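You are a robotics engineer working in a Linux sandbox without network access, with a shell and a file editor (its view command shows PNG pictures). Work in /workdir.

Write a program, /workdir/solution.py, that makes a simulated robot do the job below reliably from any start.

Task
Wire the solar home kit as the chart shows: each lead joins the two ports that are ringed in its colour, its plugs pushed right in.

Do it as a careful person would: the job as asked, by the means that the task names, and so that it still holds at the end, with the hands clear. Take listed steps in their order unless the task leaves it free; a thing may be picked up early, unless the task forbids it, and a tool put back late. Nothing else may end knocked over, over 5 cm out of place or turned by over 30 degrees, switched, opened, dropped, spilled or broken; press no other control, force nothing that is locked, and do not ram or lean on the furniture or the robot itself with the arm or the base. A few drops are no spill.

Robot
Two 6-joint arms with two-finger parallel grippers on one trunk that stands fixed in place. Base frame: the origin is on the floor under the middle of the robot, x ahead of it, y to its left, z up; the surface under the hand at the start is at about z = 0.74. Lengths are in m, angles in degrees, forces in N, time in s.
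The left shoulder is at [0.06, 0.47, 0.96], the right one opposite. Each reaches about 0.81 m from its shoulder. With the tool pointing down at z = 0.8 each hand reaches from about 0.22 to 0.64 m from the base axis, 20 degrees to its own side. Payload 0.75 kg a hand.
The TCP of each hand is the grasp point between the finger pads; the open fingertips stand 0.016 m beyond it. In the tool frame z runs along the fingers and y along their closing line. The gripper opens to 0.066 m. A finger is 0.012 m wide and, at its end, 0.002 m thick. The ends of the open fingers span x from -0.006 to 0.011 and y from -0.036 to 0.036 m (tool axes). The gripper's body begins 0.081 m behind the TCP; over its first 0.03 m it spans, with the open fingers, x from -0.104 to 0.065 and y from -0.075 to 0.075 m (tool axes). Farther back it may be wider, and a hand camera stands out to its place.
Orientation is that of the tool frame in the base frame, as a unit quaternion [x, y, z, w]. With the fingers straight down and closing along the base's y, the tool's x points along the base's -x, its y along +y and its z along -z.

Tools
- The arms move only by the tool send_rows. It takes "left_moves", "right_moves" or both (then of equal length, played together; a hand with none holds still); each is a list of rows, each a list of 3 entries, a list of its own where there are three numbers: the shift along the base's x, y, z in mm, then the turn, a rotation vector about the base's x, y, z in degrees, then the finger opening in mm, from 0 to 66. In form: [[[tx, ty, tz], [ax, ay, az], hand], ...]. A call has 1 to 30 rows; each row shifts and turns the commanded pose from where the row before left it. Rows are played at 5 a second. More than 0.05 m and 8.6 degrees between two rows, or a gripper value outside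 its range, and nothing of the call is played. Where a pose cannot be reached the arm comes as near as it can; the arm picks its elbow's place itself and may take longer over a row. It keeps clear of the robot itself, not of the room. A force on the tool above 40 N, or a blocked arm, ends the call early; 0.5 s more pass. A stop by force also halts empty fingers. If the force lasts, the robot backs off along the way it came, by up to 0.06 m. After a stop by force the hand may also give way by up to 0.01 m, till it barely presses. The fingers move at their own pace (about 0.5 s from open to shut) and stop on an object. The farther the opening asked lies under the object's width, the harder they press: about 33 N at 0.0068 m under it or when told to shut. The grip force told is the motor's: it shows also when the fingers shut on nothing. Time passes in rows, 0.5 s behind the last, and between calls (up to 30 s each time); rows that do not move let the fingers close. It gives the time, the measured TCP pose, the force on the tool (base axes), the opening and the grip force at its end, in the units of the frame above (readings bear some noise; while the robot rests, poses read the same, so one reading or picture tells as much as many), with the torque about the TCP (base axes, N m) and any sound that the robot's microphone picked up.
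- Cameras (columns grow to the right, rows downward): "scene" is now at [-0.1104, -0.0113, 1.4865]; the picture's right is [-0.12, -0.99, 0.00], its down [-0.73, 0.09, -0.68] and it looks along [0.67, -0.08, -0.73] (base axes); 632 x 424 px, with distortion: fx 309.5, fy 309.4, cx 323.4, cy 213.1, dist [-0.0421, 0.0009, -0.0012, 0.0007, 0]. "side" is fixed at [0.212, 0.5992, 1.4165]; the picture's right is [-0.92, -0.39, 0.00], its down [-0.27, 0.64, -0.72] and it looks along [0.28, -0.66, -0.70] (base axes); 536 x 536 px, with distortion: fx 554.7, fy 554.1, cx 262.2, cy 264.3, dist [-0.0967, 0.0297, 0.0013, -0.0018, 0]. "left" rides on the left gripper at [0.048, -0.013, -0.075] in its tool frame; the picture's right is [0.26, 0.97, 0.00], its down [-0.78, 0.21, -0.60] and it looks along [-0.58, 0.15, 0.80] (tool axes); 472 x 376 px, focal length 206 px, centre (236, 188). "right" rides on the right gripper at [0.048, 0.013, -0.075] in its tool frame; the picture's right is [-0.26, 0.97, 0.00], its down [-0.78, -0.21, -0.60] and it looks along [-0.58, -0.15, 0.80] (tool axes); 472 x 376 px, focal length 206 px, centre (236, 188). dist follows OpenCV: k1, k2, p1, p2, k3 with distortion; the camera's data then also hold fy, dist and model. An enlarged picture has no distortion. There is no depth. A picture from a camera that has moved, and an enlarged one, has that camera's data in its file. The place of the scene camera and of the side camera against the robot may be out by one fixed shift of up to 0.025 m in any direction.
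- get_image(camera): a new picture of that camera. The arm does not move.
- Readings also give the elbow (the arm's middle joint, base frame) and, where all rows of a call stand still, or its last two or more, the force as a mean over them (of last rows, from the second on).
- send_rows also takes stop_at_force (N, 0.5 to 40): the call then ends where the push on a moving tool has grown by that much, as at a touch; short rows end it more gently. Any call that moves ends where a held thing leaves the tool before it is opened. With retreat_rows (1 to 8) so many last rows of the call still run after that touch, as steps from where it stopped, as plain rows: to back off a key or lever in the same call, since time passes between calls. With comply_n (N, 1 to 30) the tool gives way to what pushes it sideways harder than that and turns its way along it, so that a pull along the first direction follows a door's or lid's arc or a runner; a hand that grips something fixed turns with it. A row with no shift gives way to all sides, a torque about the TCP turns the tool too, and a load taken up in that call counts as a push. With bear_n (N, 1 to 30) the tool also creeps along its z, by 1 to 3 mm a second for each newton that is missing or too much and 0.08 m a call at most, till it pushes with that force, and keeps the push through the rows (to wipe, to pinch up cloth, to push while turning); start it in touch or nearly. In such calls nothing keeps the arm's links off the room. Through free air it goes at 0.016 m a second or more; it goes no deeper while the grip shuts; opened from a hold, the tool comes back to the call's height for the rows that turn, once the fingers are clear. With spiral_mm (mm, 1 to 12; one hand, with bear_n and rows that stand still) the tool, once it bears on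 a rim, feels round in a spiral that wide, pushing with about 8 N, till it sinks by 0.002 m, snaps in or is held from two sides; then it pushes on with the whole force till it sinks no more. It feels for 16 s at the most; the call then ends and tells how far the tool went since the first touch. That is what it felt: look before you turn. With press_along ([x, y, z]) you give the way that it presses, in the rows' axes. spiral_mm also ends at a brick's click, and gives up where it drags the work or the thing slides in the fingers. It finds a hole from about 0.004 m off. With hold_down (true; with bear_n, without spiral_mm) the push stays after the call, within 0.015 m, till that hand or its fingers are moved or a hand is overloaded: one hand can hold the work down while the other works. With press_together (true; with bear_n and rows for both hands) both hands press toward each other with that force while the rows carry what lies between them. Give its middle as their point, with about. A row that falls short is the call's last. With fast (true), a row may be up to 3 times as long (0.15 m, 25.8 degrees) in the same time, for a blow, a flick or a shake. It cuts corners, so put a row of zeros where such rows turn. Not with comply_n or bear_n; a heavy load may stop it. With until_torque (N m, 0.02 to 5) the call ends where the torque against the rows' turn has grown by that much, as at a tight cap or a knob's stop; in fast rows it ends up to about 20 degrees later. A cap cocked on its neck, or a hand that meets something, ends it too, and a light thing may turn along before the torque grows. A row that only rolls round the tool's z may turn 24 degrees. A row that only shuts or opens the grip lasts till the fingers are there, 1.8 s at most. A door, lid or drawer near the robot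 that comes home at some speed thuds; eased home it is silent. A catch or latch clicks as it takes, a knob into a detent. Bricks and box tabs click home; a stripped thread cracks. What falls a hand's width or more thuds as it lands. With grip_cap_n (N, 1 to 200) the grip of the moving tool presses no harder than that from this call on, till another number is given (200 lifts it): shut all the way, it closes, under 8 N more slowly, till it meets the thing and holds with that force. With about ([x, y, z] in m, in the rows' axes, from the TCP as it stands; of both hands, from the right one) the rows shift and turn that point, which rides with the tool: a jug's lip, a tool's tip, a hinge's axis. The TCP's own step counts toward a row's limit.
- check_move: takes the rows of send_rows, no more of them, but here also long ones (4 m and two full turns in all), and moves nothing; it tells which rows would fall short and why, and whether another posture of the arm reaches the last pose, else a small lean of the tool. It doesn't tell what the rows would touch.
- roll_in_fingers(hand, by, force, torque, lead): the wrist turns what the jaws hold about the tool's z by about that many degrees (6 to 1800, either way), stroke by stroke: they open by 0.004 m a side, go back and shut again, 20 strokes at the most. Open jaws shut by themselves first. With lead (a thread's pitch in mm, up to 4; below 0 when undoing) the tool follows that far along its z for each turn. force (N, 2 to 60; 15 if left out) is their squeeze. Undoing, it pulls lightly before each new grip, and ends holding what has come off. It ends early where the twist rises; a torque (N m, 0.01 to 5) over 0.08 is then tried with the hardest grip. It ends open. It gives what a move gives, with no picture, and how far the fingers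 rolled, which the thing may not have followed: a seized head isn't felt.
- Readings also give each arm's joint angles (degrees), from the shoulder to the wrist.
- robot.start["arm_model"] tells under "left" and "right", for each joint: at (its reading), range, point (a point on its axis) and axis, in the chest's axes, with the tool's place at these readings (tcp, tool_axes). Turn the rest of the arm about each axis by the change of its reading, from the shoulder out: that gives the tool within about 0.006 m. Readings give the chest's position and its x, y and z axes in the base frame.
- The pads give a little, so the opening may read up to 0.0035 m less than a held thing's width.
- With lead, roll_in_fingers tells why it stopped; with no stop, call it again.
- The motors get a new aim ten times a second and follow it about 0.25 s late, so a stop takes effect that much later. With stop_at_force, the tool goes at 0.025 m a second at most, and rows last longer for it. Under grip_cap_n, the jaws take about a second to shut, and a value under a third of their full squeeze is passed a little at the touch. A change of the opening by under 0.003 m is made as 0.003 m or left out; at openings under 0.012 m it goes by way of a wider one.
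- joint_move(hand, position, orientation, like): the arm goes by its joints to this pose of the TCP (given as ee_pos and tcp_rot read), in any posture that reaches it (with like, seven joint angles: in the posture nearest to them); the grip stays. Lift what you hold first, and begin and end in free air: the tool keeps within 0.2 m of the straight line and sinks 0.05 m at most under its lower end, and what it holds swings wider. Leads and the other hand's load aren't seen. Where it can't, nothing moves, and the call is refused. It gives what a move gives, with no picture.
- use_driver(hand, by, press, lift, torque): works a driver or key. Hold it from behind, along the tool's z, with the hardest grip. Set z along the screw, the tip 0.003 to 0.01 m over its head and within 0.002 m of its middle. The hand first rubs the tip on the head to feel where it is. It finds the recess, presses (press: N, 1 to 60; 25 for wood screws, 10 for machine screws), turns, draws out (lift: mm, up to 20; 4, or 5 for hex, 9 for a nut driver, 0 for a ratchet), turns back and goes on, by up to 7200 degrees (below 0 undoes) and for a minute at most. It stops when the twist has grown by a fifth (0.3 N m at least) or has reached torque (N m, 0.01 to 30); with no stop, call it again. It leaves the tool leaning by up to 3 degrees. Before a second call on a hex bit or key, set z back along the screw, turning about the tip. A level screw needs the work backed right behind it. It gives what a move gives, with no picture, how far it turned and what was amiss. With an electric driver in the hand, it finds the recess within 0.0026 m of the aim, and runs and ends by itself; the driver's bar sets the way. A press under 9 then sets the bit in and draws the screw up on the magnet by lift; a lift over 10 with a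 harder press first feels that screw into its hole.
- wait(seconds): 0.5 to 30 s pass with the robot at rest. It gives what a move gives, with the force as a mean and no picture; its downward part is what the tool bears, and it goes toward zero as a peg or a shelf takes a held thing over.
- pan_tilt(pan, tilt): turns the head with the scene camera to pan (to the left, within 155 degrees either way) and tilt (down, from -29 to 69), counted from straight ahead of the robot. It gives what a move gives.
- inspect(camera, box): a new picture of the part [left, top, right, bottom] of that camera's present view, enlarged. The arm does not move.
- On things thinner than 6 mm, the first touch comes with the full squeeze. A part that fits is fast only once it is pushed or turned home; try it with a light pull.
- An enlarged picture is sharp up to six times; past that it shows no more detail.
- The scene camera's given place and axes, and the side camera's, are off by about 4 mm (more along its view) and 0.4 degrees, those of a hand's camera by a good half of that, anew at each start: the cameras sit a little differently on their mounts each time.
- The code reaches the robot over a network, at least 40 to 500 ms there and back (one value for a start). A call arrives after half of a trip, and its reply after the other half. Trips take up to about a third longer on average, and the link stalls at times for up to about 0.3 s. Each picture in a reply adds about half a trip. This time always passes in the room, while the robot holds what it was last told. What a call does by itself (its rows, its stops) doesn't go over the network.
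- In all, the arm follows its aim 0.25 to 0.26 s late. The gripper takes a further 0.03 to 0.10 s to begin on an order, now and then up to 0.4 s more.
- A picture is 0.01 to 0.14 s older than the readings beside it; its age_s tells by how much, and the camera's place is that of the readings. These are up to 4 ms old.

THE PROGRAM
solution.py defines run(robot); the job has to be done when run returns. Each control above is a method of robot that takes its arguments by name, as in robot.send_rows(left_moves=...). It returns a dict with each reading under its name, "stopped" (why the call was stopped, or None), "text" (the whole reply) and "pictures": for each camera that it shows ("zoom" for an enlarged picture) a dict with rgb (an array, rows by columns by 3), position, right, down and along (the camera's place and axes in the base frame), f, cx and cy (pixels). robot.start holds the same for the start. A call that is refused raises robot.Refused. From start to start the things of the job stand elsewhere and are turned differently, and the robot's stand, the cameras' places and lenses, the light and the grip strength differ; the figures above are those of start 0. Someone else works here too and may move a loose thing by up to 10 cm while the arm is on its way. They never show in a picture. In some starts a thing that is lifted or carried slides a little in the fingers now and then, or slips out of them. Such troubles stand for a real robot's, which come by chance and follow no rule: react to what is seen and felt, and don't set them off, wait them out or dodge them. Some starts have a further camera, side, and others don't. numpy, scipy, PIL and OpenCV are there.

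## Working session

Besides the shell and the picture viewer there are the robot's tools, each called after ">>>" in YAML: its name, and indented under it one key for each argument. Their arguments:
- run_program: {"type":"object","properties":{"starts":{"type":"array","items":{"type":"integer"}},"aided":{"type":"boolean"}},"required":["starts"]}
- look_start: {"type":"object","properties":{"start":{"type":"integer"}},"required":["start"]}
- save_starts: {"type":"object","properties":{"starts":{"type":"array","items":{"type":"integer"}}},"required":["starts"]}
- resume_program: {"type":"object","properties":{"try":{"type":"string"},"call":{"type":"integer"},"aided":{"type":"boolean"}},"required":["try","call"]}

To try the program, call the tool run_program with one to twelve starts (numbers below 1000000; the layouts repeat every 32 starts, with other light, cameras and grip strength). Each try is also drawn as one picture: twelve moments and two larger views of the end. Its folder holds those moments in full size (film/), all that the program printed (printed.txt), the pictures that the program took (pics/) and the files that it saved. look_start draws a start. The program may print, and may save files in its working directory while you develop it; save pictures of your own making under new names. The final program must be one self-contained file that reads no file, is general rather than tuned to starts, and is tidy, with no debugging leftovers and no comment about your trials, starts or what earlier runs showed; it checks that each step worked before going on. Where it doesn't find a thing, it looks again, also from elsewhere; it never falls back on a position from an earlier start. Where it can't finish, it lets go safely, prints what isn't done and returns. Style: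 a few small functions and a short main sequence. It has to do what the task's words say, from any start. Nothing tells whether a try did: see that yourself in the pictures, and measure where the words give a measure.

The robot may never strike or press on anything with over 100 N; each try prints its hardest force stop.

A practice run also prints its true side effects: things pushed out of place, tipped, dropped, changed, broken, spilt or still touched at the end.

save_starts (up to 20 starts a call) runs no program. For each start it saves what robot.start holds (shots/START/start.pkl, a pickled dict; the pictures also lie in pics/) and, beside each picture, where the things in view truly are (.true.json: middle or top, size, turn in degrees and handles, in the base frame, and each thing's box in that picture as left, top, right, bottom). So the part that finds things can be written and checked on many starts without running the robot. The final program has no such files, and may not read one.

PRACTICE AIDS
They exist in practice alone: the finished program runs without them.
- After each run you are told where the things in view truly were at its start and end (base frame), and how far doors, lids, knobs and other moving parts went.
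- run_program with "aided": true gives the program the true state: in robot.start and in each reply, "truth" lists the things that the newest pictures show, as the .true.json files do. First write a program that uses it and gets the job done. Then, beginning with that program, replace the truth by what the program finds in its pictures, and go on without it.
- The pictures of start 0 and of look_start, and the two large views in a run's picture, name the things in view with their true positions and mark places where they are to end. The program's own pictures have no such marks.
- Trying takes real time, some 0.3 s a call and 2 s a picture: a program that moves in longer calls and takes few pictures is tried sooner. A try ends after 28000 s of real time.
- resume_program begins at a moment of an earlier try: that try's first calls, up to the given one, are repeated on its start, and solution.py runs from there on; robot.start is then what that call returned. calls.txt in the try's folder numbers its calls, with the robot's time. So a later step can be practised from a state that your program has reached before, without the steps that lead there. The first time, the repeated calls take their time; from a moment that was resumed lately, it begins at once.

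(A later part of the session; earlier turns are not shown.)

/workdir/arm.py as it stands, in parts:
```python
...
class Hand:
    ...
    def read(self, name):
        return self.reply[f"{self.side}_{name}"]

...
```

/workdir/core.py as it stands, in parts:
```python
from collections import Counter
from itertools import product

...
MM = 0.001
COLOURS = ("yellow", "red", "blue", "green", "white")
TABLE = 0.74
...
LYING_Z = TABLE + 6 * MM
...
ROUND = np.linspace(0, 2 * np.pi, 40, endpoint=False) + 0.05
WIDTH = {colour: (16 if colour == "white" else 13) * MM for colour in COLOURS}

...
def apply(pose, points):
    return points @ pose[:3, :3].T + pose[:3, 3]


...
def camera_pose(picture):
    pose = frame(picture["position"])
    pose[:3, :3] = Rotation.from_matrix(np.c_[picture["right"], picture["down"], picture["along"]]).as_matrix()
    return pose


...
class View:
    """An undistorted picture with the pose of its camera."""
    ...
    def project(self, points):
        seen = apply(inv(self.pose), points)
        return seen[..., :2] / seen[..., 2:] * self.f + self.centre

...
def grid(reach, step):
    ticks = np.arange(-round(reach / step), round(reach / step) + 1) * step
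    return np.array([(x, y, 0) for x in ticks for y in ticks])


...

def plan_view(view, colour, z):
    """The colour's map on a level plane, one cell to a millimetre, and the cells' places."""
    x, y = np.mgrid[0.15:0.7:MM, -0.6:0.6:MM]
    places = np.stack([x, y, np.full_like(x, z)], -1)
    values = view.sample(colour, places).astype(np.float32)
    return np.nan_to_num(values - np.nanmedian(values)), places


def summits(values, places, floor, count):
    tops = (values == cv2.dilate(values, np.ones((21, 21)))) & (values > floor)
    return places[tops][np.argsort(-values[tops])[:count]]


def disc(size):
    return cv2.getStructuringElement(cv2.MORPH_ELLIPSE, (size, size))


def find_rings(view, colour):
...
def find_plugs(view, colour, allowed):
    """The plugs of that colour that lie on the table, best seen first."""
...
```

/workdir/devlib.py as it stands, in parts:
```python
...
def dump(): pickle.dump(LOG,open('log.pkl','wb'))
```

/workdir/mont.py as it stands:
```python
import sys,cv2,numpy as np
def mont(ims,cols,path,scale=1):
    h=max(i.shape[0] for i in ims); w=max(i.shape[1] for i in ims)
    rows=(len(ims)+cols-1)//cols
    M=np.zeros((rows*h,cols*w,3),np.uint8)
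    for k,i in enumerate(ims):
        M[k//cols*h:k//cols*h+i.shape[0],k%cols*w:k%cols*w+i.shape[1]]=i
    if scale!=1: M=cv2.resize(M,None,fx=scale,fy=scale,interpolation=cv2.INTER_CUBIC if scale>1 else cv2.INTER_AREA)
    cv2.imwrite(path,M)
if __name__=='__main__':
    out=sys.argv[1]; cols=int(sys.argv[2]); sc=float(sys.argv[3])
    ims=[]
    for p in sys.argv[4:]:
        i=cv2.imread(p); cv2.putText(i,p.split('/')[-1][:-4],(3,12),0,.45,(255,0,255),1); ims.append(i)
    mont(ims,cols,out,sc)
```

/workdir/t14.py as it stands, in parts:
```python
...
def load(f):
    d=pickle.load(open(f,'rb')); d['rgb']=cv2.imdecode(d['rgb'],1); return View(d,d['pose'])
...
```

```bash
cd /workdir; python3 summ.py runs/019_start3 runs/019_start14 | cut -c1-260; ls runs/019_start3/n/*scene.jpg | tr '\n' ' '
```

```text
== runs/019_start3
errors [ -1.2   0.3  -0.3   3.1  -2.1  -0.7 -14.6   1.7  -0.4] 1.4448051656483774
errors [ -1.    0.5  -0.6   2.3  -2.2   0.3 -16.2  -2.5  -0.8] 1.0811175184086974
blue -1 right 20 0 0 t 60.8 | plug [1.0, 0.99, 0.99] dn 2 op 0.0119 | piv -0.7 held 0.77 port 0.4 gaps 7 0.4,0.4 | push ['21:9.4!']
blue 1 right 30 0 0 t 120.4 | plug [1.0, 1.0, 0.99] dn 1 op 0.0119 | piv 0.9 held 0.84 port 0.35 gaps 6 0.2,-0.2 | push ['21:8.6!']
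white -1 right 30 16 0 t 175.1 | plug [0.96, 0.79, 0.73] dn 0 op  | piv 0 held 0 port 0 gaps 0  | push [] STOP stopped in row 6 (right hand): the force on the tool passed its limit at 40 N (the re TROUBLE carry stopped in row 6 (right hand): the force on the t
blue -1 right 20 0 0 t 206.2 | plug [0.99, 0.98, 0.98] dn 2 op 0.0119 | piv -0.1 held 0.86 port 0.35 gaps 5 0.2,-0.3 | push ['15:9.2!']
yellow 1 left 20 0 0 t 36.6 | plug [1.0, 1.0, 1.0] dn 1 op 0.0119 | piv -0.7 held 0.91 port 0.42 gaps 6 -0.3,0.6 | push ['18:9.1!']
yellow -1 right 20 0 24 t 255.1 | plug [0.89, 0.92, 0.92] dn 2 op 0.0119 | piv -0.7 held 0.82 port 0.42 gaps 14 0.2,0.2 | push ['21:4.3', '12:0.2', '18:9.!'] STOP stopped in row 2 (right hand): the arm was blocked; the commanded pose is now the mea
green -1 right 20 0 0 t 394.8 | plug [1.0, 1.0, 1.0] dn 2 op 0.0119 | piv 1.1 held 0.77 port 0.4 gaps 5 0.6,-0.1 | push ['18:9.2!']
green 1 right 30 0 0 t 448.2 | plug [0.76, 0.68, 0.67] dn 2 op 0.0119 | piv -3.7 held 0.74 port 0.39 gaps 5 0.1,-0.2 | push ['12:9.6!']
yellow 1 left 20 0 0 t 309.5 | plug [0.95, 0.94, 0.95] dn 1 op 0.0119 | piv 12.2 held 0.8 port 0.36 gaps 8 0.4,-0.3 | push ['15:5.9!']
red 1 left 30 0 0 t 553.9 | plug [0.85, 0.86, 0.88] dn 2 op 0.0111 | piv -8.4 held 0.75 port 0.4 gaps 6 -0.7,0.3 | push ['18:14.1!']
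red -1 right 30 0 8 t 499.6 | plug [0.85, 0.85, 0.91] dn 2 op 0.0108 | piv -5.0 held 0.77 port 0.35 gaps 6 0.4,0.7 | push ['21:13.1!']
white -1 right 20 16 0 t 664.8 | plug [0.81, 0.78, 0.65] dn 0 op  | piv 0 held 0 port 0 gaps 0  | push [] STOP stopped in row 3 (right hand): the force on the tool passed its limit at 42 N (the re TROUBLE carry stopped in row 3 (right hand): the force on the t
white 1 right 30 16 0 t 693.0 | plug [0.68, 0.74, 0.79] dn 2 op 0.0167 | piv 0 held 0 port 0 gaps 0  | push [] TROUBLE carry the fingers have not closed on the white plug alone
blue -1 right 40 16 0 t 726.0 | plug [0.95, 0.85, 0.92] dn 2 op 0.013 | piv -5.4 held 0.29 port 0.35 gaps 6 -0.6,0.4 | push ['27:28.1'] STOP stopped in row 2 (right hand): the force on the tool passed its limit at 53 N (the re TROUBLE carry the blue plug is no
blue -1 right 20 0 0 t 792.2 | plug [1.0, 1.0, 1.0] dn 1 op 0.0119 | piv 2.1 held 0.81 port 0.38 gaps 7 0.1,-0.2 | push ['18:10.2!']
white -1 right 10 -16 0 t 843.8 | plug [0.8, 0.81, 0.78] dn 2 op 0.0111 | piv 0 held 0 port 0 gaps 0  | push [] TROUBLE carry the fingers have not closed on the white plug alone
== runs/019_start14
errors [-0.4  0.4  0.1 -0.6  0.7 -0.4 -8.4 -0.4 -0.7] 1.4002184809913665
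errors [-0.5 -0.4  0.8  1.9  0.2 -0.3 -3.3 -2.7 -0.4] 0.9662983428776473
white -1 right 30 0 0 t 60.1 | plug [1.0, 1.0, 1.0] dn 2 op 0.0149 | piv 0.6 held 0.6 port 0.5 gaps 5 -0.,0.3 | push ['18:9.9!']
white 1 right 20 0 0 t 111.0 | plug [1.0, 1.0, 1.0] dn 2 op 0.0149 | piv -0.2 held 0.74 port 0.44 gaps 8 -0.1,-0.5 | push ['15:10.3!']
blue 1 right 20 0 0 t 161.7 | plug [1.0, 1.0, 1.0] dn 1 op 0.0119 | piv -0.2 held 0.76 port 0.47 gaps 5 0.4,-0.3 | push ['12:10.!']
blue -1 right 30 0 0 t 205.8 | plug [0.97, 1.0, 1.0] dn 1 op 0.0119 | piv -0.1 held 0.72 port 0.45 gaps 5 0.1,-0.7 | push ['15:10.4!']
yellow -1 right 20 0 0 t 253.1 | plug [0.92, 0.91, 0.9] dn 2 op 0.0119 | piv 0.1 held 0.76 port 0.41 gaps 6 0.1,0.3 | push ['15:10.4!']
yellow 1 left 20 0 0 t 36.9 | plug [1.0, 1.0, 1.0] dn 2 op 0.0119 | piv 0.3 held 0.81 port 0.46 gaps 5 -0.1,0.4 | push ['18:10.2!']
white -1 right 20 0 0 t 302.2 | plug [0.9, 0.88, 0.87] dn 2 op 0.0149 | piv -4.0 held 0.07 port 0.69 gaps 2 5.4,5.6 | push [] TROUBLE carry the white plug is not seen in the fingers STOP stopped in row 1 (right hand): the held thing left the tool; the commande
yellow 1 left 20 0 0 t 349.9 | plug [1.0, 1.0, 1.0] dn 2 op 0.0119 | piv -9.6 held 0.8 port 0.59 gaps 5 0.4,-0.1 | push ['18:11.7!']
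yellow -1 right 20 0 0 t 389.1 | plug [0.88, 0.89, 0.9] dn 2 op 0.0119 | piv 0.9 held 0.74 port 0.46 gaps 5 -0.5,-0.2 | push ['15:9.5!']
white 1 right 20 0 0 t 484.1 | plug [0.23] dn 0 op  | piv 0 held 0 port 0 gaps 0  | push [] TROUBLE carry the white plug is not where it was
white -1 right 30 0 0 t 507.2 | plug [1.0, 1.0, 1.0] dn 1 op 0.0149 | piv 0.3 held 0.63 port 0.49 gaps 6 0.1,-0.4 | push ['15:8.3!']
green -1 right 20 0 0 t 555.2 | plug [0.91, 0.95, 0.98] dn 2 op 0.0119 | piv -0.6 held 0.81 port 0.42 gaps 6 -0.1,-0.4 | push ['15:10.2!']
green 1 right 30 0 0 t 603.6 | plug [0.7, 0.76, 0.81] dn 2 op 0.0109 | piv -4.7 held 0.6 port 0.21 gaps 24 -1.2,-1.8 | push ['27:24.1', '27:1.6', '27:2.6', '27:2.2'] STOP stopped in row 2 (right hand): the force on the tool passed its limit at 42 N (the re STO
green 1 right 20 0 0 t 724.8 | plug [0.99, 0.92, 0.91] dn 2 op 0.0109 | piv 12.7 held 0.58 port 0.35 gaps 5 -0.5,-0.4 | push ['21:15.!']
red 1 right 40 0 8 t 772.5 | plug [0.99, 0.98, 0.98] dn 2 op 0.0 | piv 0 held 0 port 0 gaps 0  | push [] TROUBLE carry the fingers have not closed on the red plug alone
white 1 right 10 0 0 t 800.4 | plug [0.18] dn 0 op  | piv 0 held 0 port 0 gaps 0  | push [] TROUBLE carry the white plug is not where it was
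red -1 right 20 16 0 t 820.5 | plug [1.0, 0.99, 1.0] dn 2 op 0.0119 | piv 3.1 held 0.64 port 0.35 gaps 8 0.7,2.1 | push ['18:2.8'] STOP stopped in row 2 (right hand): the arm was blocked; the commanded pose is now the mea STOP stopped in row 2 (right hand): th
yellow -1 right 20 0 0 t 886.8 | plug [0.8, 0.75, 0.77] dn 2 op 0.0162 | piv 0 held 0 port 0 gaps 0  | push [] TROUBLE carry the fingers have not closed on the yellow plug alone
yellow -1 right 30 0 0 t 918.7 | plug [0.82, 0.81, 0.83] dn 1 op 0.0158 | piv 0 held 0 port 0 gaps 0  | push [] TROUBLE carry the fingers have not closed on the yellow plug alone
white -1 right 40 0 0 t 945.9 | plug [0.64, 0.58, 0.61] dn 2 op 0.0182 | piv 0 held 0 port 0 gaps 0  | push [] TROUBLE carry the fingers have not closed on the white plug alone
yellow -1 left 30 0 0 t 437.5 | plug [0.66, 0.65, 0.67] dn 1 op 0.0158 | piv 0 held 0 port 0 gaps 0  | push [] TROUBLE carry the fingers have not closed on the yellow plug alone
red -1 right 30 0 0 t 975.9 | plug [0.57, 0.52, 0.48] dn 2 op 0.0119 | piv 32.3 held 0.41 port 0.2 gaps 15 0.7,6.6 | push ['24:3.7', '24:11.8!'] STOP stopped in row 2 (right hand): the arm was blocked; the commanded pose is now the mea STOP stopped in row 2 (r
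red 1 right 30 0 16 t 1083.0 | plug [1.0, 1.0, 1.0] dn 1 op 0.0119 | piv 0.4 held 0.78 port 0.4 gaps 7 0.1,0.7 | push ['21:9.7!'] STOP stopped in row 2 (right hand): the arm was blocked; the commanded pose is now the mea
white 1 right 30 0 0 t 1136.3 | plug [0.34] dn 0 op  | piv 0 held 0 port 0 gaps 0  | push [] TROUBLE carry the white plug is not where it was
white -1 right 30 0 0 t 1158.9 | plug [1.0, 1.0, 1.0] dn 1 op 0.0149 | piv 0.3 held 0.65 port 0.45 gaps 5 0.5,-0.5 | push ['18:8.2!']
white 1 right 40 0 0 t 1205.6 | plug [0.55, 0.45, 0.54] dn 2 op 0.0089 | piv 0 held 0 port 0 gaps 0  | push [] STOP stopped in row 1 (right hand): the force on the tool passed its limit at 45 N (the re TROUBLE carry the fingers have not closed on the white plu
red -1 right 30 0 0 t 1235.4 | plug [0.62, 0.71, 0.74] dn 2 op 0.0162 | piv 0 held 0 port 0 gaps 0  | push [] TROUBLE carry the fingers have not closed on the red plug alone
red -1 right 20 0 0 t 1262.8 | plug [0.64, 0.78, 0.74] dn 1 op 0.0158 | piv 0 held 0 port 0 gaps 0  | push [] TROUBLE carry the fingers have not closed on the red plug alone
red -1 right 10 0 0 t 1288.3 | plug [0.61, 0.73, 0.74] dn 1 op 0.0112 | piv 2.7 held 0.56 port 0.47 gaps 6 0.1,0.4 | push ['15:11.8!']
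yellow -1 right 30 -8 0 t 1332.9 | plug [0.9, 0.74, 0.61] dn 2 op 0.0 | piv 0 held 0 port 0 gaps 0  | push [] TROUBLE carry the fingers have not closed on the yellow plug alone
runs/019_start3/n/019_scene.jpg runs/019_start3/n/039_scene.jpg runs/019_start3/n/057_scene.jpg runs/019_start3/n/061_scene.jpg runs/019_start3/n/077_scene.jpg runs/019_start3/n/095_scene.jpg runs/019_start3/n/129_scene.jpg runs/019_start3/n/145_scene.jpg runs/019_start3/n/161_scene.jpg runs/019_start3/n/183_scene.jpg runs/019_start3/n/201_scene.jpg runs/019_start3/n/219_scene.jpg runs/019_start3/n/223_scene.jpg runs/019_start3/n/227_scene.jpg runs/019_start3/n/246_scene.jpg runs/019_start3/n/266_scene.jpg runs/019_start3/n/270_scene.jpg 
```

```bash
cd /workdir && cat > sc.py <<'E'
import sys,glob,cv2
from mont import mont
run=sys.argv[1]; fs=sorted(glob.glob('runs/%s/n/*scene.jpg'%run)); idx=eval(sys.argv[2]) if len(sys.argv)>2 else range(len(fs))
sc=float(sys.argv[3]) if len(sys.argv)>3 else .5; cols=int(sys.argv[4]) if len(sys.argv)>4 else 3
import pickle,numpy as np
from core import *
d=pickle.load(open(fs[0][:-3]+'pkl','rb')); d['rgb']=cv2.imdecode(d['rgb'],1); v=View(d,d['pose'])
b=min(find_rings(v,'blue'),key=lambda p:-p[1,3]); x,y=v.project(b[:3,3]).astype(int); ims=[]
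for i in idx:
    im=cv2.imread(fs[i])[max(0,y-70):y+390,max(0,x-560):x+560].copy(); cv2.putText(im,'%d %s'%(i,fs[i].split('/')[-1][:3]),(5,30),0,1,(255,0,255),2); ims.append(im)
mont(ims,cols,'v/a.png',sc)
E
python3 sc.py 019_start3
```

```text
(no output)
```

View /workdir/v/a.png

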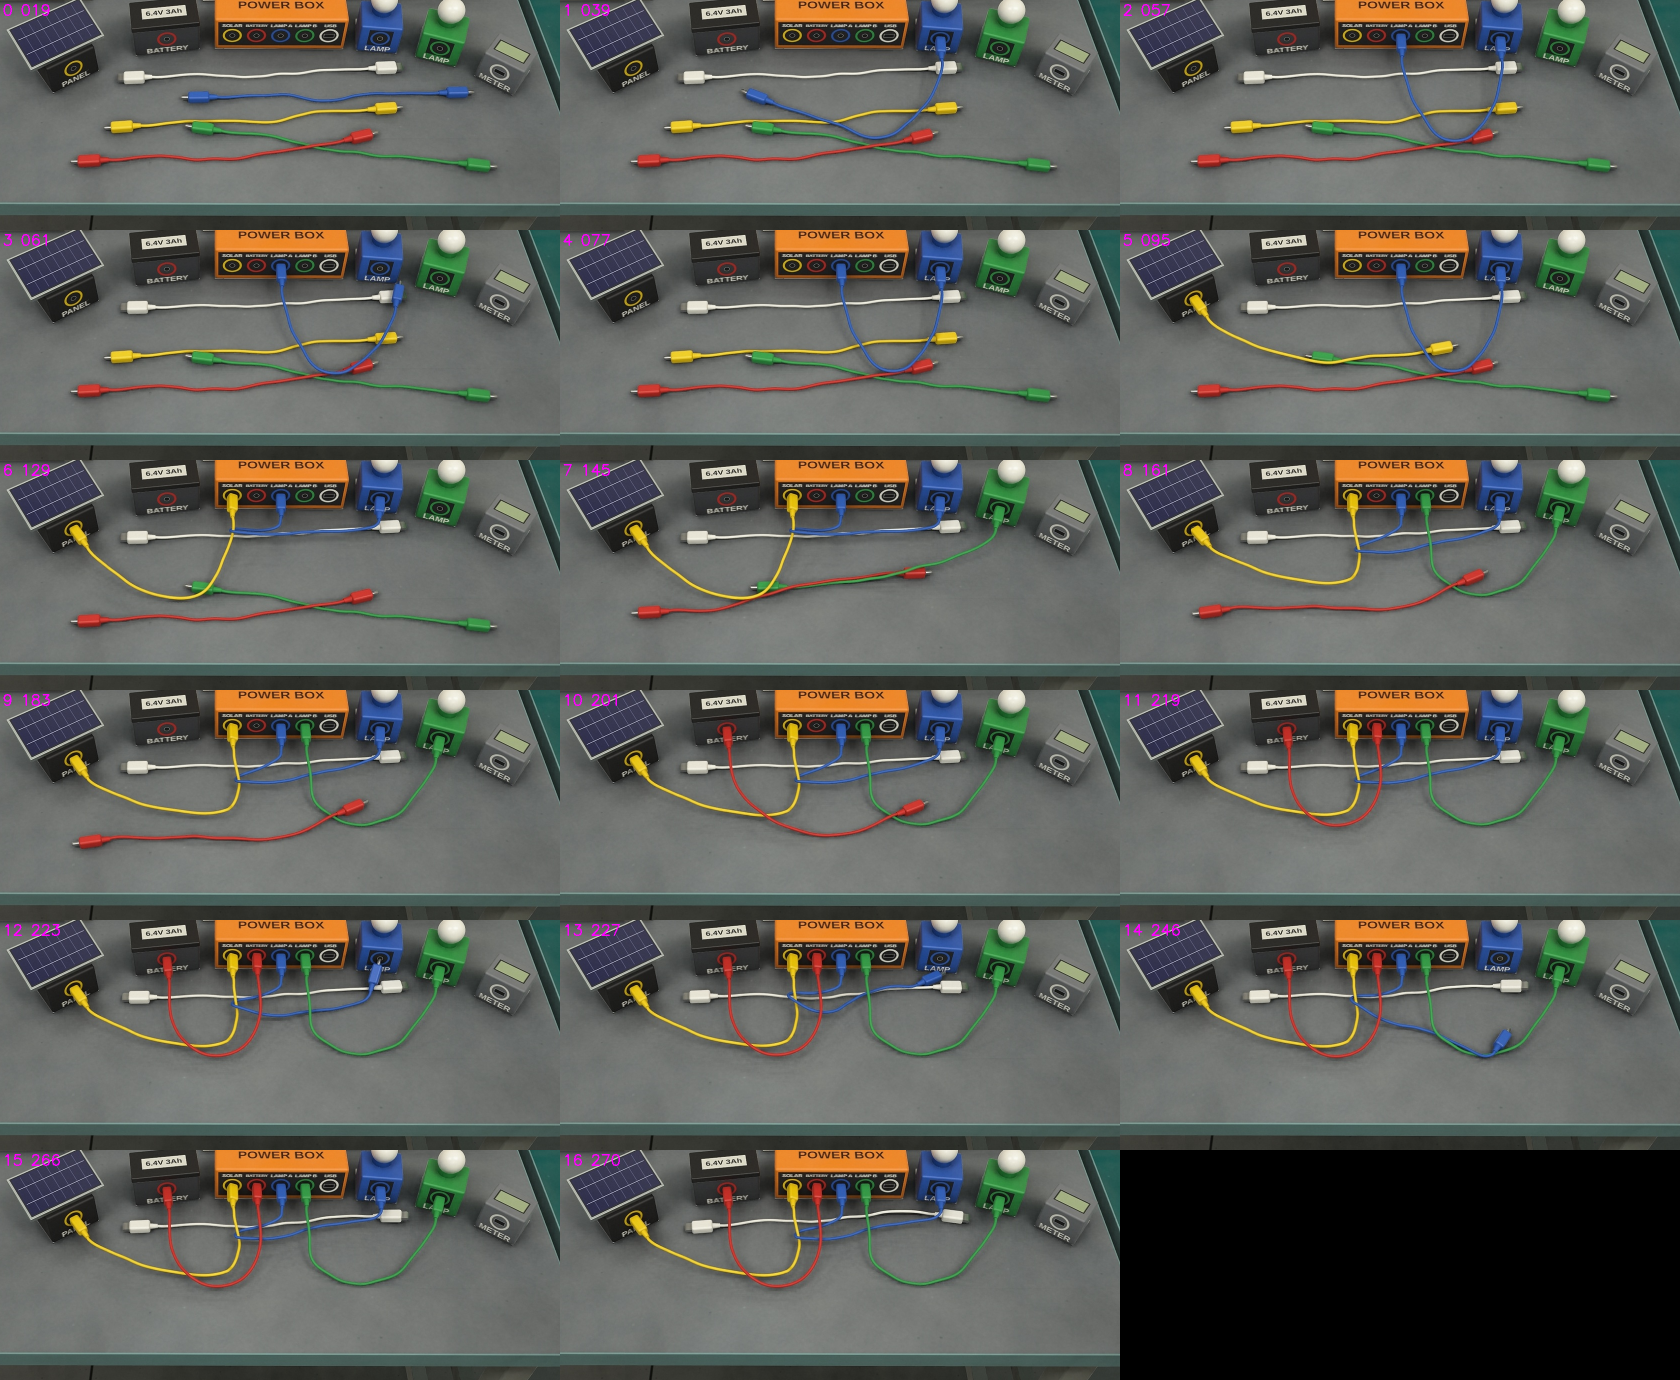

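```bash
cd /workdir && python3 sc.py 019_start14 "range(18)"; grep '^in\|^loose' runs/019_start14/dev.txt | head -36 | cut -c1-200 | tr -d "' " | awk 'NR%2==0' | cat -n
```

```text
     1	in{}
     2	in{w-1:np.float64(-0.1)}
     3	in{w1:np.float64(-0.0),w-1:np.float64(0.0)}
     4	in{b1:np.float64(0.7),w1:np.float64(-0.0),w-1:np.float64(0.0)}
     5	in{b1:np.float64(0.7),b-1:np.float64(0.7),w1:np.float64(-0.2),w-1:np.float64(0.1)}
     6	in{y-1:np.float64(0.4),b1:np.float64(0.7),b-1:np.float64(-0.1),w1:np.float64(-0.0)}
     7	in{y1:np.float64(0.2),y-1:np.float64(0.4),b1:np.float64(0.6),b-1:np.float64(-0.1),w1:np.float64(-0.0)}
     8	in{b1:np.float64(0.6),b-1:np.float64(-0.2)}
     9	in{y1:np.float64(0.6),y-1:np.float64(-2.3),b1:np.float64(0.6),b-1:np.float64(-0.1)}
    10	in{y1:np.float64(0.6),y-1:np.float64(0.4),b1:np.float64(0.6),b-1:np.float64(-0.2)}
    11	in{y1:np.float64(0.6),y-1:np.float64(0.4),b1:np.float64(0.6),b-1:np.float64(-0.1)}
    12	in{b1:np.float64(0.9),b-1:np.float64(-0.1)}
    13	in{b1:np.float64(0.9),b-1:np.float64(-0.1),g-1:np.float64(1.0)}
    14	in{b1:np.float64(0.5),b-1:np.float64(-0.0),g-1:np.float64(1.0)}
    15	in{b1:np.float64(0.5),b-1:np.float64(-0.1),g1:np.float64(1.0),g-1:np.float64(1.0)}
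    16	in{b1:np.float64(0.5),b-1:np.float64(-0.0),g1:np.float64(0.9),g-1:np.float64(1.0)}
    17	in{b1:np.float64(0.5),b-1:np.float64(-0.0),g1:np.float64(1.0),g-1:np.float64(1.0)}
    18	in{y1:np.float64(0.1),y-1:np.float64(-8.5),b1:np.float64(-0.2),b-1:np.float64(-0.0),g1:np.float64(0.7),g-1:np.float64(1.0)}
```

View /workdir/v/a.png

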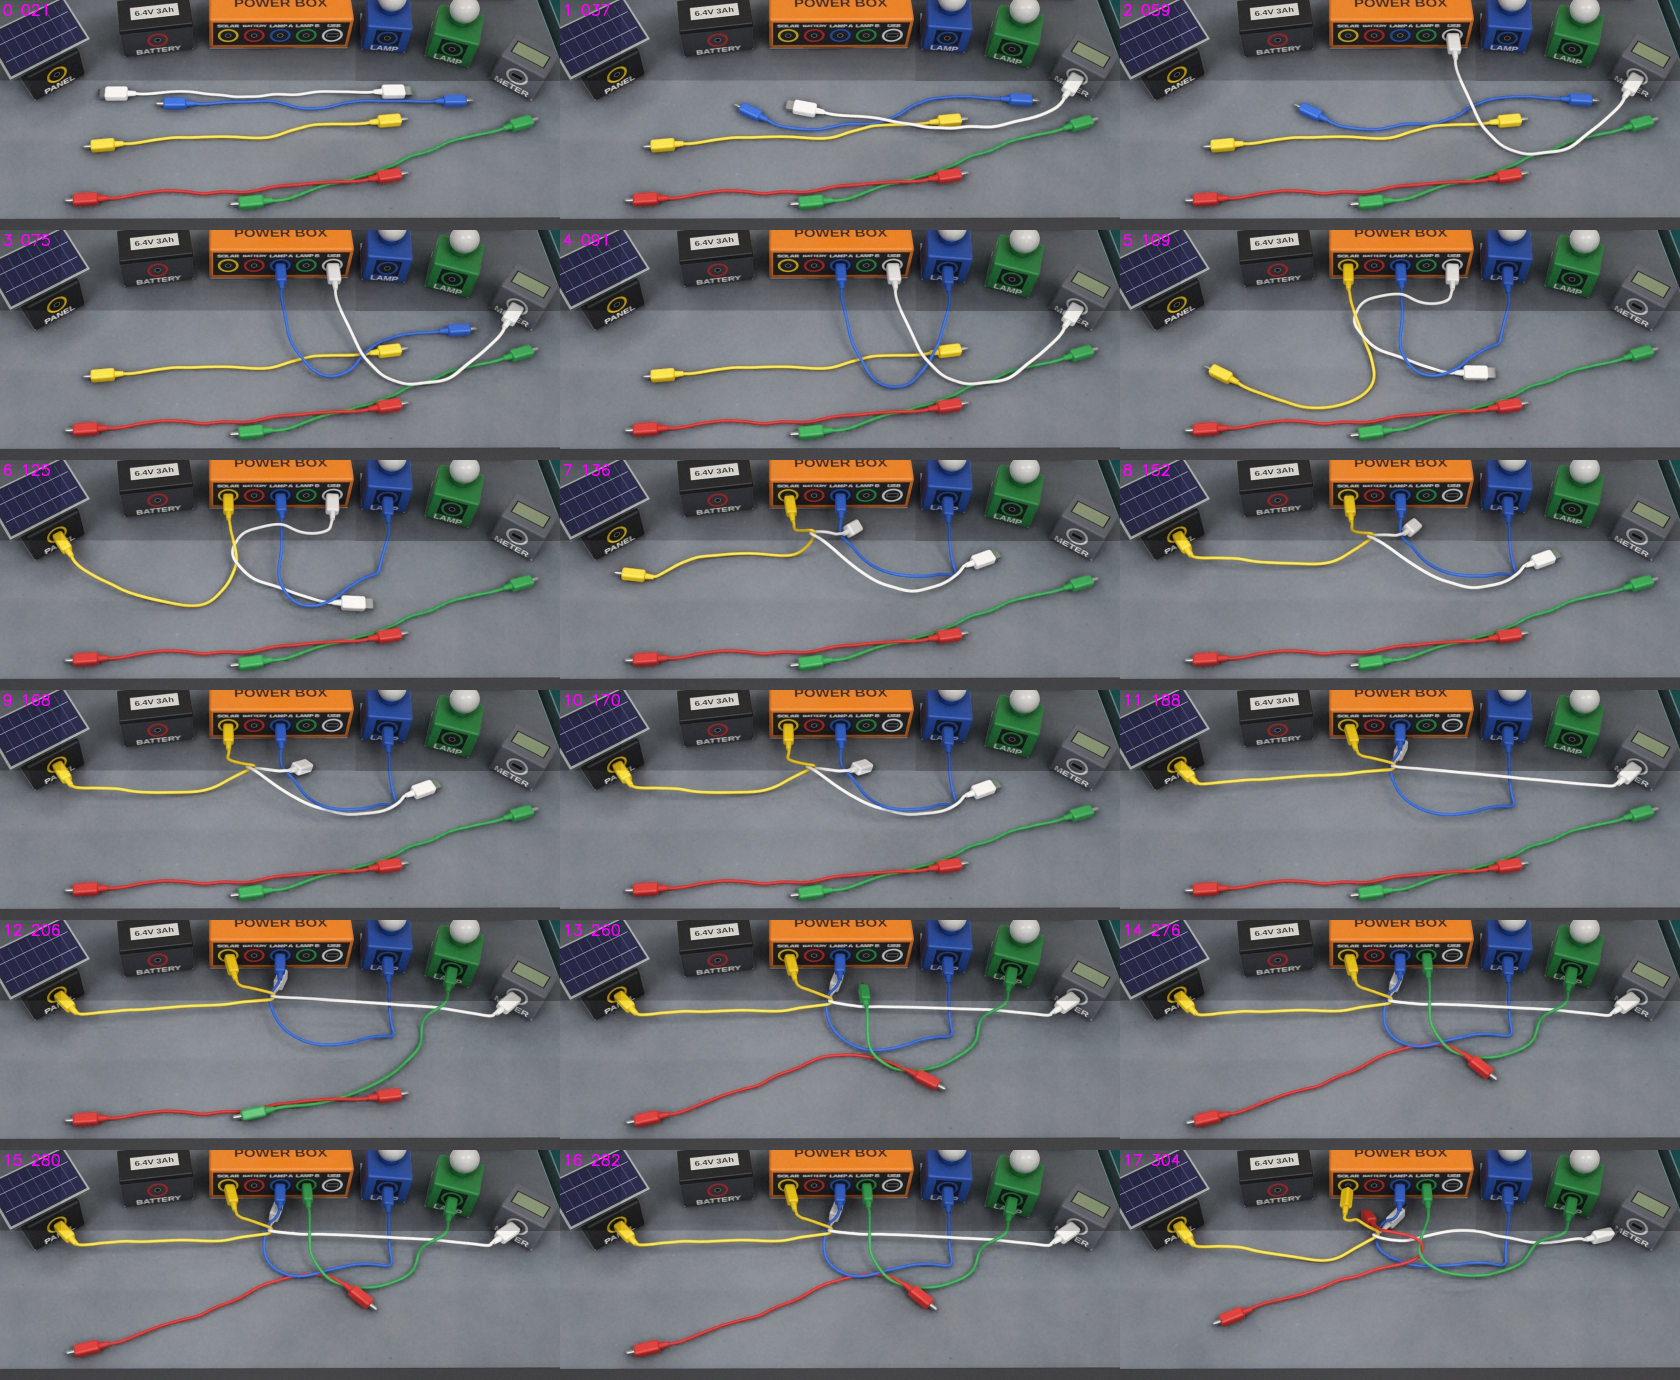

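```bash
cd /workdir
ls shots/3 shots/3/pics | head -20; python3 - <<'E'
import pickle,json,glob,numpy as np,cv2
from core import *
from mont import mont
ims=[]
for s in range(32):
    st=pickle.load(open(f'shots/{s}/start.pkl','rb')); T=[]
    for f in glob.glob(f'shots/{s}/pics/*.true.json'):
        t=json.load(open(f)); T+= t if isinstance(t,list) else t.get('things',t)
    if s==0: print(T[:2])
    break
E
```

```text
shots/3:
pics
start.pkl

shots/3/pics:
000_left.json
000_left.png
000_left.true.json
000_right.json
000_right.png
000_right.true.json
000_scene.json
000_scene.png
000_scene.true.json
000_side.json
000_side.png
000_side.true.json
[{'name': 'yellow test lead', 'centre': [0.37, 0.114, 0.743], 'corners': [[0.359, 0.263, 0.746], [0.38, -0.035, 0.746], [0.38, -0.035, 0.746], [0.359, 0.263, 0.746]], 'top_z': 0.746, 'box': [260, 279, 318, 432]}, {'name': 'yellow plug', 'centre': [0.358, 0.284, 0.746], 'size': [0.013, 0.012, 0.048], 'yaw': 4.0, 'tilt': 90, 'foot_top_z': [0.74, 0.752], 'box': [248, 431, 263, 465]}]
```

```bash
cd /workdir && cat > t15.py <<'E'
import pickle,json,glob,numpy as np,cv2
from core import *
from mont import mont
ims=[];L={}
for s in range(32):
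    st=pickle.load(open(f'shots/{s}/start.pkl','rb')); T=[]
    for f in glob.glob(f'shots/{s}/pics/*.true.json'):
        t=json.load(open(f)); T+= t if isinstance(t,list) else t.get('things',t)
    P={c:sorted({(t['centre'][1],t['centre'][0],t['yaw']) for t in T if t['name']==c+' plug'},reverse=True) for c in COLOURS}
    other={(t['name'],*np.round(t['centre'][:2],2)) for t in T if 'plug' not in t['name'] and 'lead' not in t['name'] and 'chart' not in t['name']} 
    p=st['pictures']['scene']; v=View(p,camera_pose(p))
    x,y=np.mgrid[.35:.7:.002,-.3:.3:.002]; px=v.project(np.stack([x,y,0*x+.801],-1))
    im=cv2.remap(p['rgb'],px[...,0].astype('f4'),px[...,1].astype('f4'),1); hsv=cv2.cvtColor(im,cv2.COLOR_RGB2HSV)
    m=((hsv[...,0]>8)&(hsv[...,0]<20)&(hsv[...,1]>140)&(hsv[...,2]>110)).astype('u1'); m=cv2.morphologyEx(cv2.morphologyEx(m,cv2.MORPH_CLOSE,np.ones((7,7))),cv2.MORPH_OPEN,np.ones((9,9)))
    n,lab,stt,cen=cv2.connectedComponentsWithStats(m); k=1+stt[1:,4].argmax() if n>1 else 0
    bx,by=x[lab==k].mean()-.022,y[lab==k].mean()
    print('%2d box %3d %4d a%4d'%(s,bx*1e3,by*1e3,stt[k,4]),' '.join(c[0]+':'+','.join('%3d/%4d'%((bx-q[1])*1e3,(q[0]-by)*1e3) for q in P[c]) for c in ('white','blue','yellow','green','red')))
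    L[s]=(bx,by,P)
pickle.dump(L,open('layouts.pkl','wb'))
E
python3 t15.py
```

```text
 0 box 511   17 a2594 w: 61/ 184, 60/-156 b:107/ 175,124/-165 y:153/ 266,129/ -73 g:165/  61,164/-280 r:224/ 219,222/-121
 1 box 514    7 a2576 w: 58/ 217, 75/-123 b:108/  96,120/-239 y:140/ 218,103/-121 g:169/  92,158/-248 r:195/ 189,205/-152
 2 box 512  -40 a2691 w: 56/ 189, 61/-151 b: 88/ 121,101/-220 y:129/ 242,112/ -98 g:154/ 153,176/-186 r:186/ 191,225/-147
 3 box 559  -82 a2676 w: 61/ 197, 42/-142 b: 94/ 110, 85/-231 y:143/ 207,112/-132 g:145/ 104,199/-233 r:195/ 242,157/ -95
 4 box 521   80 a2781 w: 68/ 181, 65/-159 b: 98/  35,114/-305 y:140/ 191,147/-149 g:162/  75,169/-265 r:206/ 205,190/-135
 5 box 516   23 a2554 w: 74/ 198, 79/-142 b: 50/  32,143/-295 y:110/ 199,133/-140 g:166/ 130,150/-210 r:228/ 160,207/-180
 6 box 522   87 a2432 w: 56/ 177, 73/-162 b:104/ 113, 82/-227 y:125/ 203,131/-138 g:175/  70,140/-268 r:195/ 157,196/-184
 7 box 512    9 a2885 w: 51/ 200, 62/-140 b:105/ 130,106/-211 y: 86/ 221,130/-116 g:172/ 107,180/-231 r:212/ 270,217/ -70
 8 box 521    5 a2673 w: 70/ 219, 85/-121 b:103/ 137,125/-203 y:151/ 218,145/-123 g:179/  87,175/-252 r:201/ 280,215/ -59
 9 box 513   24 a2687 w: 65/ 193, 45/-146 b: 94/  90,106/-251 y:122/ 241,114/ -99 g:156/ 148,205/-184 r:172/ 243,180/ -93
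10 box 521   21 a2632 w: 94/ 202, 79/-138 b:100/  96,113/-244 y:157/ 258,150/ -82 g:173/  22,145/-317 r:222/ 185,221/-155
11 box 503  123 a2619 w: 79/ 215, 61/-125 b: 89/ 106,103/-234 y:160/ 259,127/ -80 g:156/ 166,155/-175 r:216/ 242,195/ -98
12 box 521   30 a2238 w: 56/ 197, 58/-143 b:105/ 144,121/-196 y:155/ 211,132/-127 g:158/  54,156/-287 r:219/ 109,239/-231
13 box 550  121 a2770 w: 53/ 181, 53/-159 b:121/ 109, 76/-225 y: 88/ 215, 97/-118 g:147/ 114,198/-221 r:160/ 207,157/-129
14 box 456  -87 a2631 w: 75/ 209, 73/-131 b: 89/ 136, 87/-204 y:148/ 219,115/-120 g:220/  48,119/-277 r:216/ 231,189/-108
15 box 520   68 a2710 w: 66/ 204, 59/-136 b:101/ 149, 93/-191 y:121/ 240,105/ -98 g:173/ 126,137/-212 r:218/ 180,228/-161
16 box 507   14 a2814 w: 60/ 188, 60/-152 b:144/ 231,100/-107 y: 98/ 256, 37/ -56 g:216/ 104,137/-227 r:216/ 197,194/-142
17 box 507   20 a2591 w: 59/ 181, 48/-159 b: 78/ 105,107/-234 y:105/ 217,125/-123 g:143/  42,124/-298 r:211/ 231,179/-108
18 box 514  -92 a2711 w: 79/ 214, 73/-126 b:100/ 146,108/-195 y:143/ 217,141/-122 g:163/  52,110/-283 r:223/ 265,221/ -75
19 box 475  -92 a2806 w: 90/ 213, 83/-127 b:114/ 118,132/-221 y:167/ 254,141/ -86 g:178/ 108, 92/-220 r:201/ 277,234/ -62
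20 box 560  -99 a2461 w: 52/ 222, 63/-118 b: 80/ 134, 79/-206 y:114/ 234,119/-107 g:157/ 191,166/-149 r:221/ 172,217/-169
21 box 573  -78 a2735 w: 94/ 210, 73/-129 b:104/ 121, 89/-220 y:144/ 195,145/-146 g:168/  99,167/-241 r:200/ 138,196/-203
22 box 519   82 a2147 w: 72/ 170, 72/-170 b:102/ 125,102/-215 y:143/ 196,140/-144 g:151/ 115,164/-225 r:194/ 162,211/-178
23 box 466  -65 a2772 w: 63/ 161, 63/-179 b: 97/ 107,104/-233 y:142/ 223,143/-118 g:175/  56,169/-284 r:229/ 185,194/-154
24 box 463  -78 a2709 w: 57/ 199, 62/-132 b: 98/ 109, 78/-230 y:148/ 207, 94/-129 g:162/ 125,119/-212 r:110/ 261, 40/ -55
25 box 518  -39 a2566 w: 61/ 187, 63/-147 b: 95/ 118,115/-222 y:141/ 222,137/-118 g:172/ 139,213/-199 r:114/ 315, 47/ -10
26 box 533    9 a2847 w: 86/ 193, 87/-146 b: 62/ 125, 88/-212 y:134/ 221,135/-119 g:233/  70,160/-263 r:244/ 241,150/ -84
27 box 558  -74 a2582 w: 40/ 197, 54/-143 b: 89/ 137, 92/-203 y: 96/ 203,131/-136 g:153/  82,210/-254 r:169/ 266,207/ -72
28 box 498   15 a2613 w: 46/ 182, 41/-158 b: 84/ 127,105/-212 y:103/ 283,115/ -58 g: 30/  27,105/-305 r:198/ 225,170/-115
29 box 517   11 a2590 w: 54/ 166, 64/-174 b:101/ 162,100/-178 y:130/ 221,133/-119 g:162/  91,228/-243 r:196/ 274,182/ -66
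30 box 502   67 a2803 w: 37/ 201, 35/-139 b: 86/ 130,110/-209 y:114/ 260,121/ -80 g:147/  76,163/-264 r:209/ 261,210/ -80
31 box 505   15 a2775 w: 37/ 183, 54/-157 b: 80/ 103,107/-237 y: 83/ 223,126/-114 g:152/ 140,145/-200 r:195/ 283,175/ -56
```

```bash
cd /workdir && cat > t16.py <<'E'
import pickle,sys,glob
from job import *
from mont import mont
def load(f):
    d=pickle.load(open(f,'rb')); d['rgb']=cv2.imdecode(d['rgb'],1); return View(d,d['pose'])
M=pickle.load(open('mosaics.pkl','rb'))
vs=[View(M[s]['pic'],camera_pose(M[s]['pic'])) for s in (11,13,18,24,25,26)]
vs+=[load(f) for f in ('runs/019_start14/n/091_scene.pkl','runs/019_start14/n/109_scene.pkl','runs/019_start3/n/145_scene.pkl')]
ims=[]
for v in vs:
    b=max(find_rings(v,'blue'),key=lambda p:p[1,3]); i,j=int((b[0,3]-.15)*1e3),int((b[1,3]+.6)*1e3)
    out=None
    for c,bgr in zip(COLOURS,[(0,255,255),(0,0,255),(255,80,0),(0,200,0),(255,255,255)]):
        values,places=plan_view(v,c,TABLE+3*MM)
        t=cv2.morphologyEx(values,cv2.MORPH_TOPHAT,disc(31))
        if out is None: out=np.zeros(t.shape+(3,),np.uint8)
        out[t>.2]=np.array(bgr)*.35; out[t>.4]=bgr
    ims.append(out[max(0,i-300):i,j-450:j+450][::-1,::-1].copy())
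mont(ims,2,'v/a.png',.95)
E
python3 t16.py
```

```text
(no output)
```

View /workdir/v/a.png

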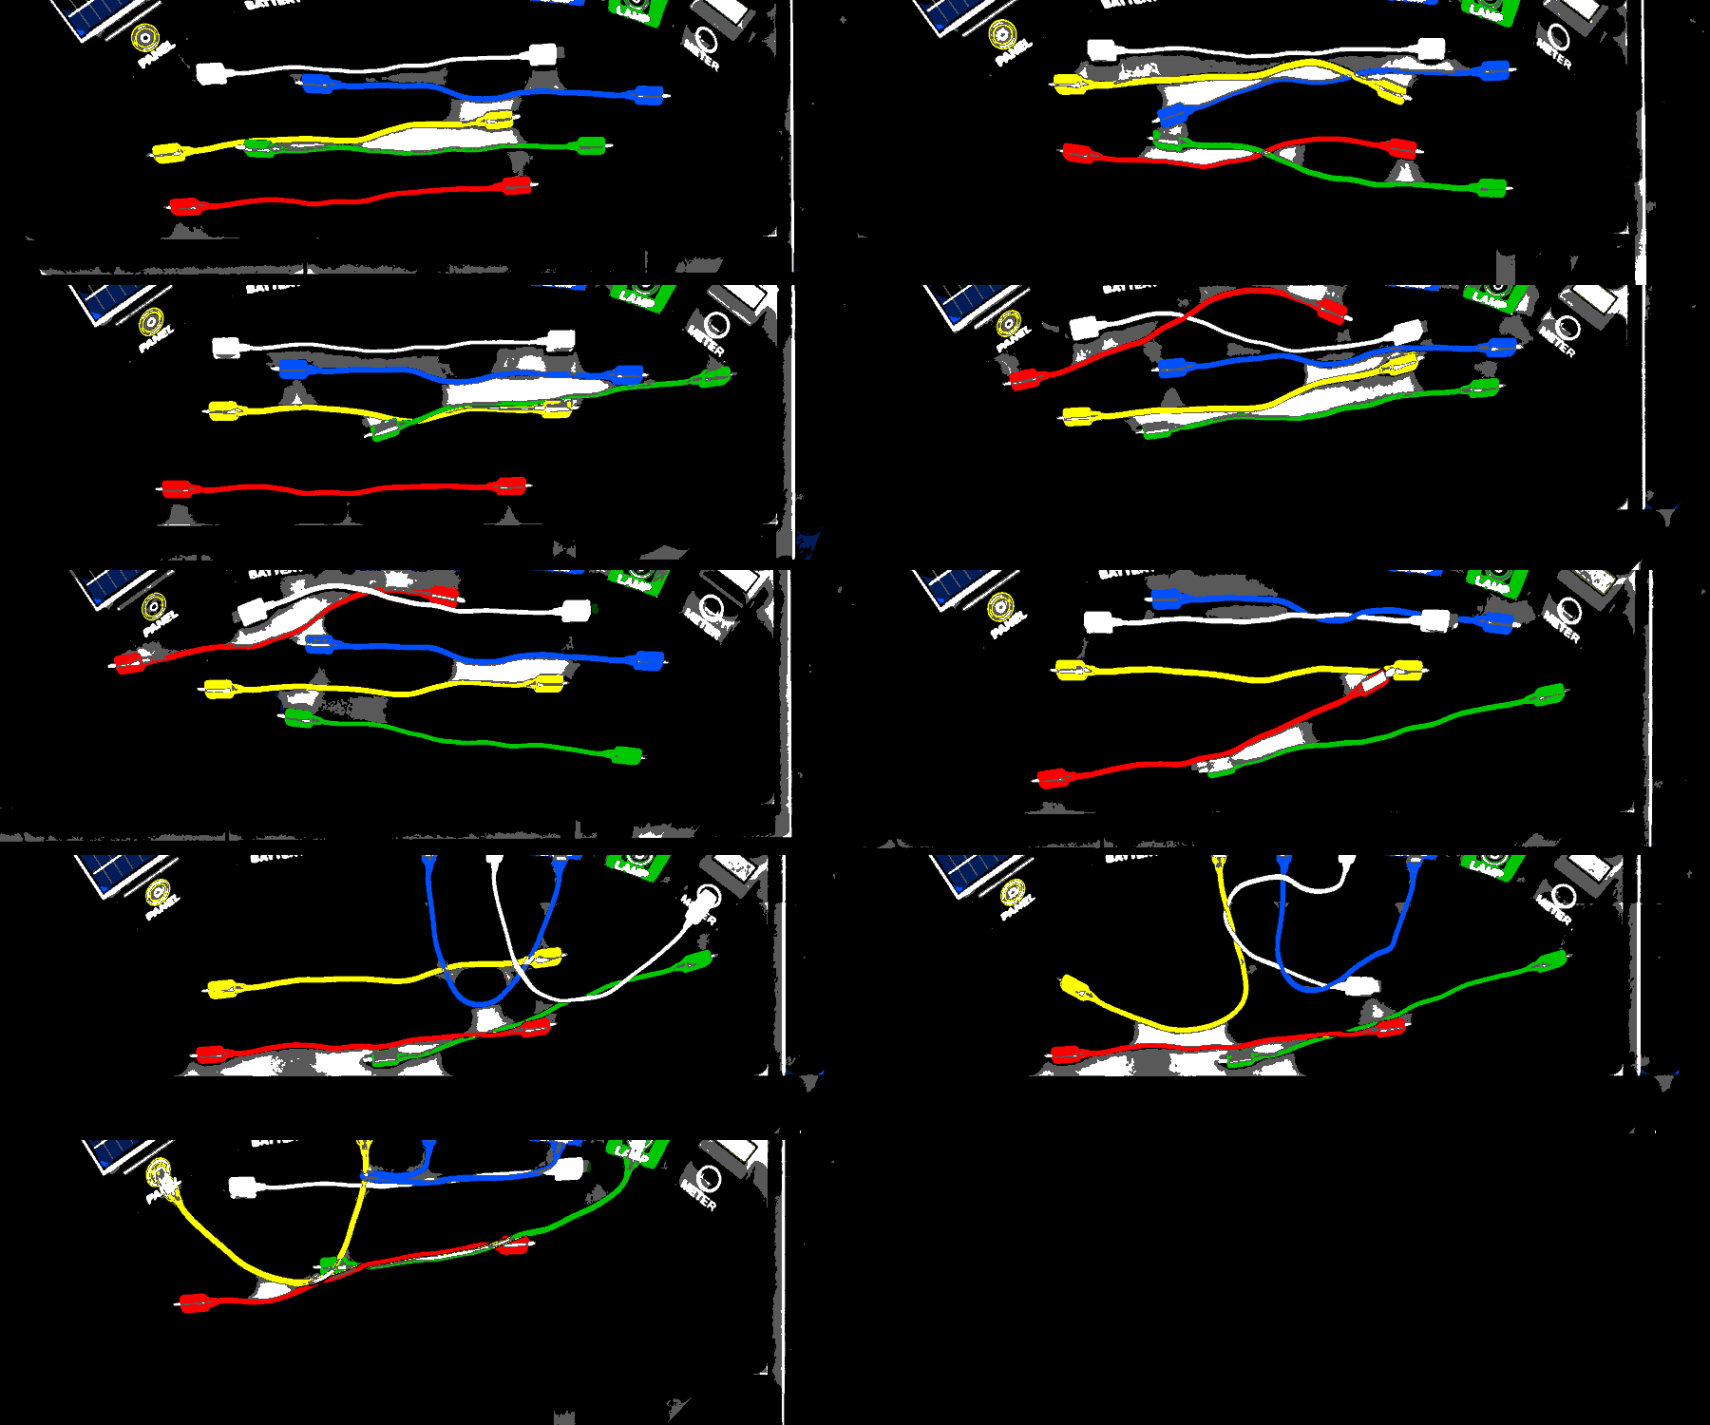

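```bash
cd /workdir && python3 - <<'E'
c=open('core.py').read()
c=c.replace('from collections import Counter\n','from collections import namedtuple\n')
c=c.replace('''def plan_view(view, colour, z):
    """The colour's map on a level plane, one cell to a millimetre, and the cells' places."""
    x, y = np.mgrid[0.15:0.7:MM, -0.6:0.6:MM]
    places = np.stack([x, y, np.full_like(x, z)], -1)
''','''def plan_view(view, colour, z):
    """The colour's map on a level plane, one cell to a millimetre, and the cells' places."""
    places = CELLS + [0, 0, z]
''')
c=c.replace('''WIDTH = {''','''CELLS = np.moveaxis(np.mgrid[150:700, -600:600, 0:1], 0, -1)[:, :, 0] * MM
WIDTH = {''')
c=c.replace('''def summits(''','''def read_plan(values, points):
    return map_coordinates(values, np.moveaxis((points - CELLS[0, 0])[..., :2] / MM, -1, 0), order=0)


def find_cord(view, colour):
    """The cells of the plan where that colour shows."""
    values = plan_view(view, colour, LYING_Z)[0]
    levels = np.clip(100 + 100 * values, 0, 255).astype(np.uint8)
    return cv2.subtract(levels, cv2.medianBlur(levels, 81)) > 33


def summits(''')
open('core.py','w').write(c)
E
cat > t16.py <<'E'
import pickle,sys,glob
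from core import *
from mont import mont
def load(f):
    d=pickle.load(open(f,'rb')); d['rgb']=cv2.imdecode(d['rgb'],1); return View(d,d['pose'])
M=pickle.load(open('mosaics.pkl','rb'))
vs=[View(M[s]['pic'],camera_pose(M[s]['pic'])) for s in (0,3,11,13,14,18,21,24,25,26)]
vs+=[load(f) for f in ('runs/019_start14/n/091_scene.pkl','runs/019_start14/n/109_scene.pkl')]
ims=[]
for v in vs:
    b=max(find_rings(v,'blue'),key=lambda p:p[1,3]); i,j=int((b[0,3]-.15)*1e3),int((b[1,3]+.6)*1e3)
    out=np.zeros(CELLS.shape,np.uint8); r=[]
    for c,bgr in zip(COLOURS,[(0,255,255),(0,0,255),(255,80,0),(0,200,0),(255,255,255)]):
        m=find_cord(v,c); out[m]=bgr
        P=find_plugs(v,c,lambda p:p[...,0]<b[0,3]-.01)[:2]; lab=cv2.connectedComponents(m.astype('u1'),connectivity=4)[1]
        ids=[set(read_plan(lab,apply(p,grid(3*MM,MM)+[.008,0,0])))-{0} for p in P]
        r.append((c[0],len(P),bool(len(P)==2 and ids[0]&ids[1])))
    print(r)
    ims.append(out[max(0,i-260):i,j-380:j+380][::-1,::-1].copy())
mont(ims,3,'v/a.png',.75)
E
python3 t16.py
```

```text
[('y', 2, True), ('r', 2, True), ('b', 2, True), ('g', 2, True), ('w', 2, True)]
[('y', 2, True), ('r', 2, True), ('b', 2, True), ('g', 2, False), ('w', 2, True)]
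[('y', 2, False), ('r', 2, True), ('b', 2, True), ('g', 2, True), ('w', 2, True)]
[('y', 2, True), ('r', 2, False), ('b', 2, False), ('g', 2, True), ('w', 2, True)]
[('y', 2, True), ('r', 2, True), ('b', 2, True), ('g', 2, False), ('w', 2, True)]
[('y', 2, False), ('r', 2, True), ('b', 2, True), ('g', 2, False), ('w', 2, True)]
[('y', 2, True), ('r', 2, True), ('b', 2, True), ('g', 2, True), ('w', 2, True)]
[('y', 2, True), ('r', 2, True), ('b', 2, True), ('g', 2, True), ('w', 2, False)]
[('y', 2, True), ('r', 2, False), ('b', 2, True), ('g', 2, True), ('w', 2, True)]
[('y', 2, False), ('r', 2, True), ('b', 2, False), ('g', 2, True), ('w', 2, False)]
[('y', 2, False), ('r', 2, True), ('b', 2, False), ('g', 2, False), ('w', 2, False)]
[('y', 1, False), ('r', 2, True), ('b', 2, False), ('g', 2, False), ('w', 2, False)]
```

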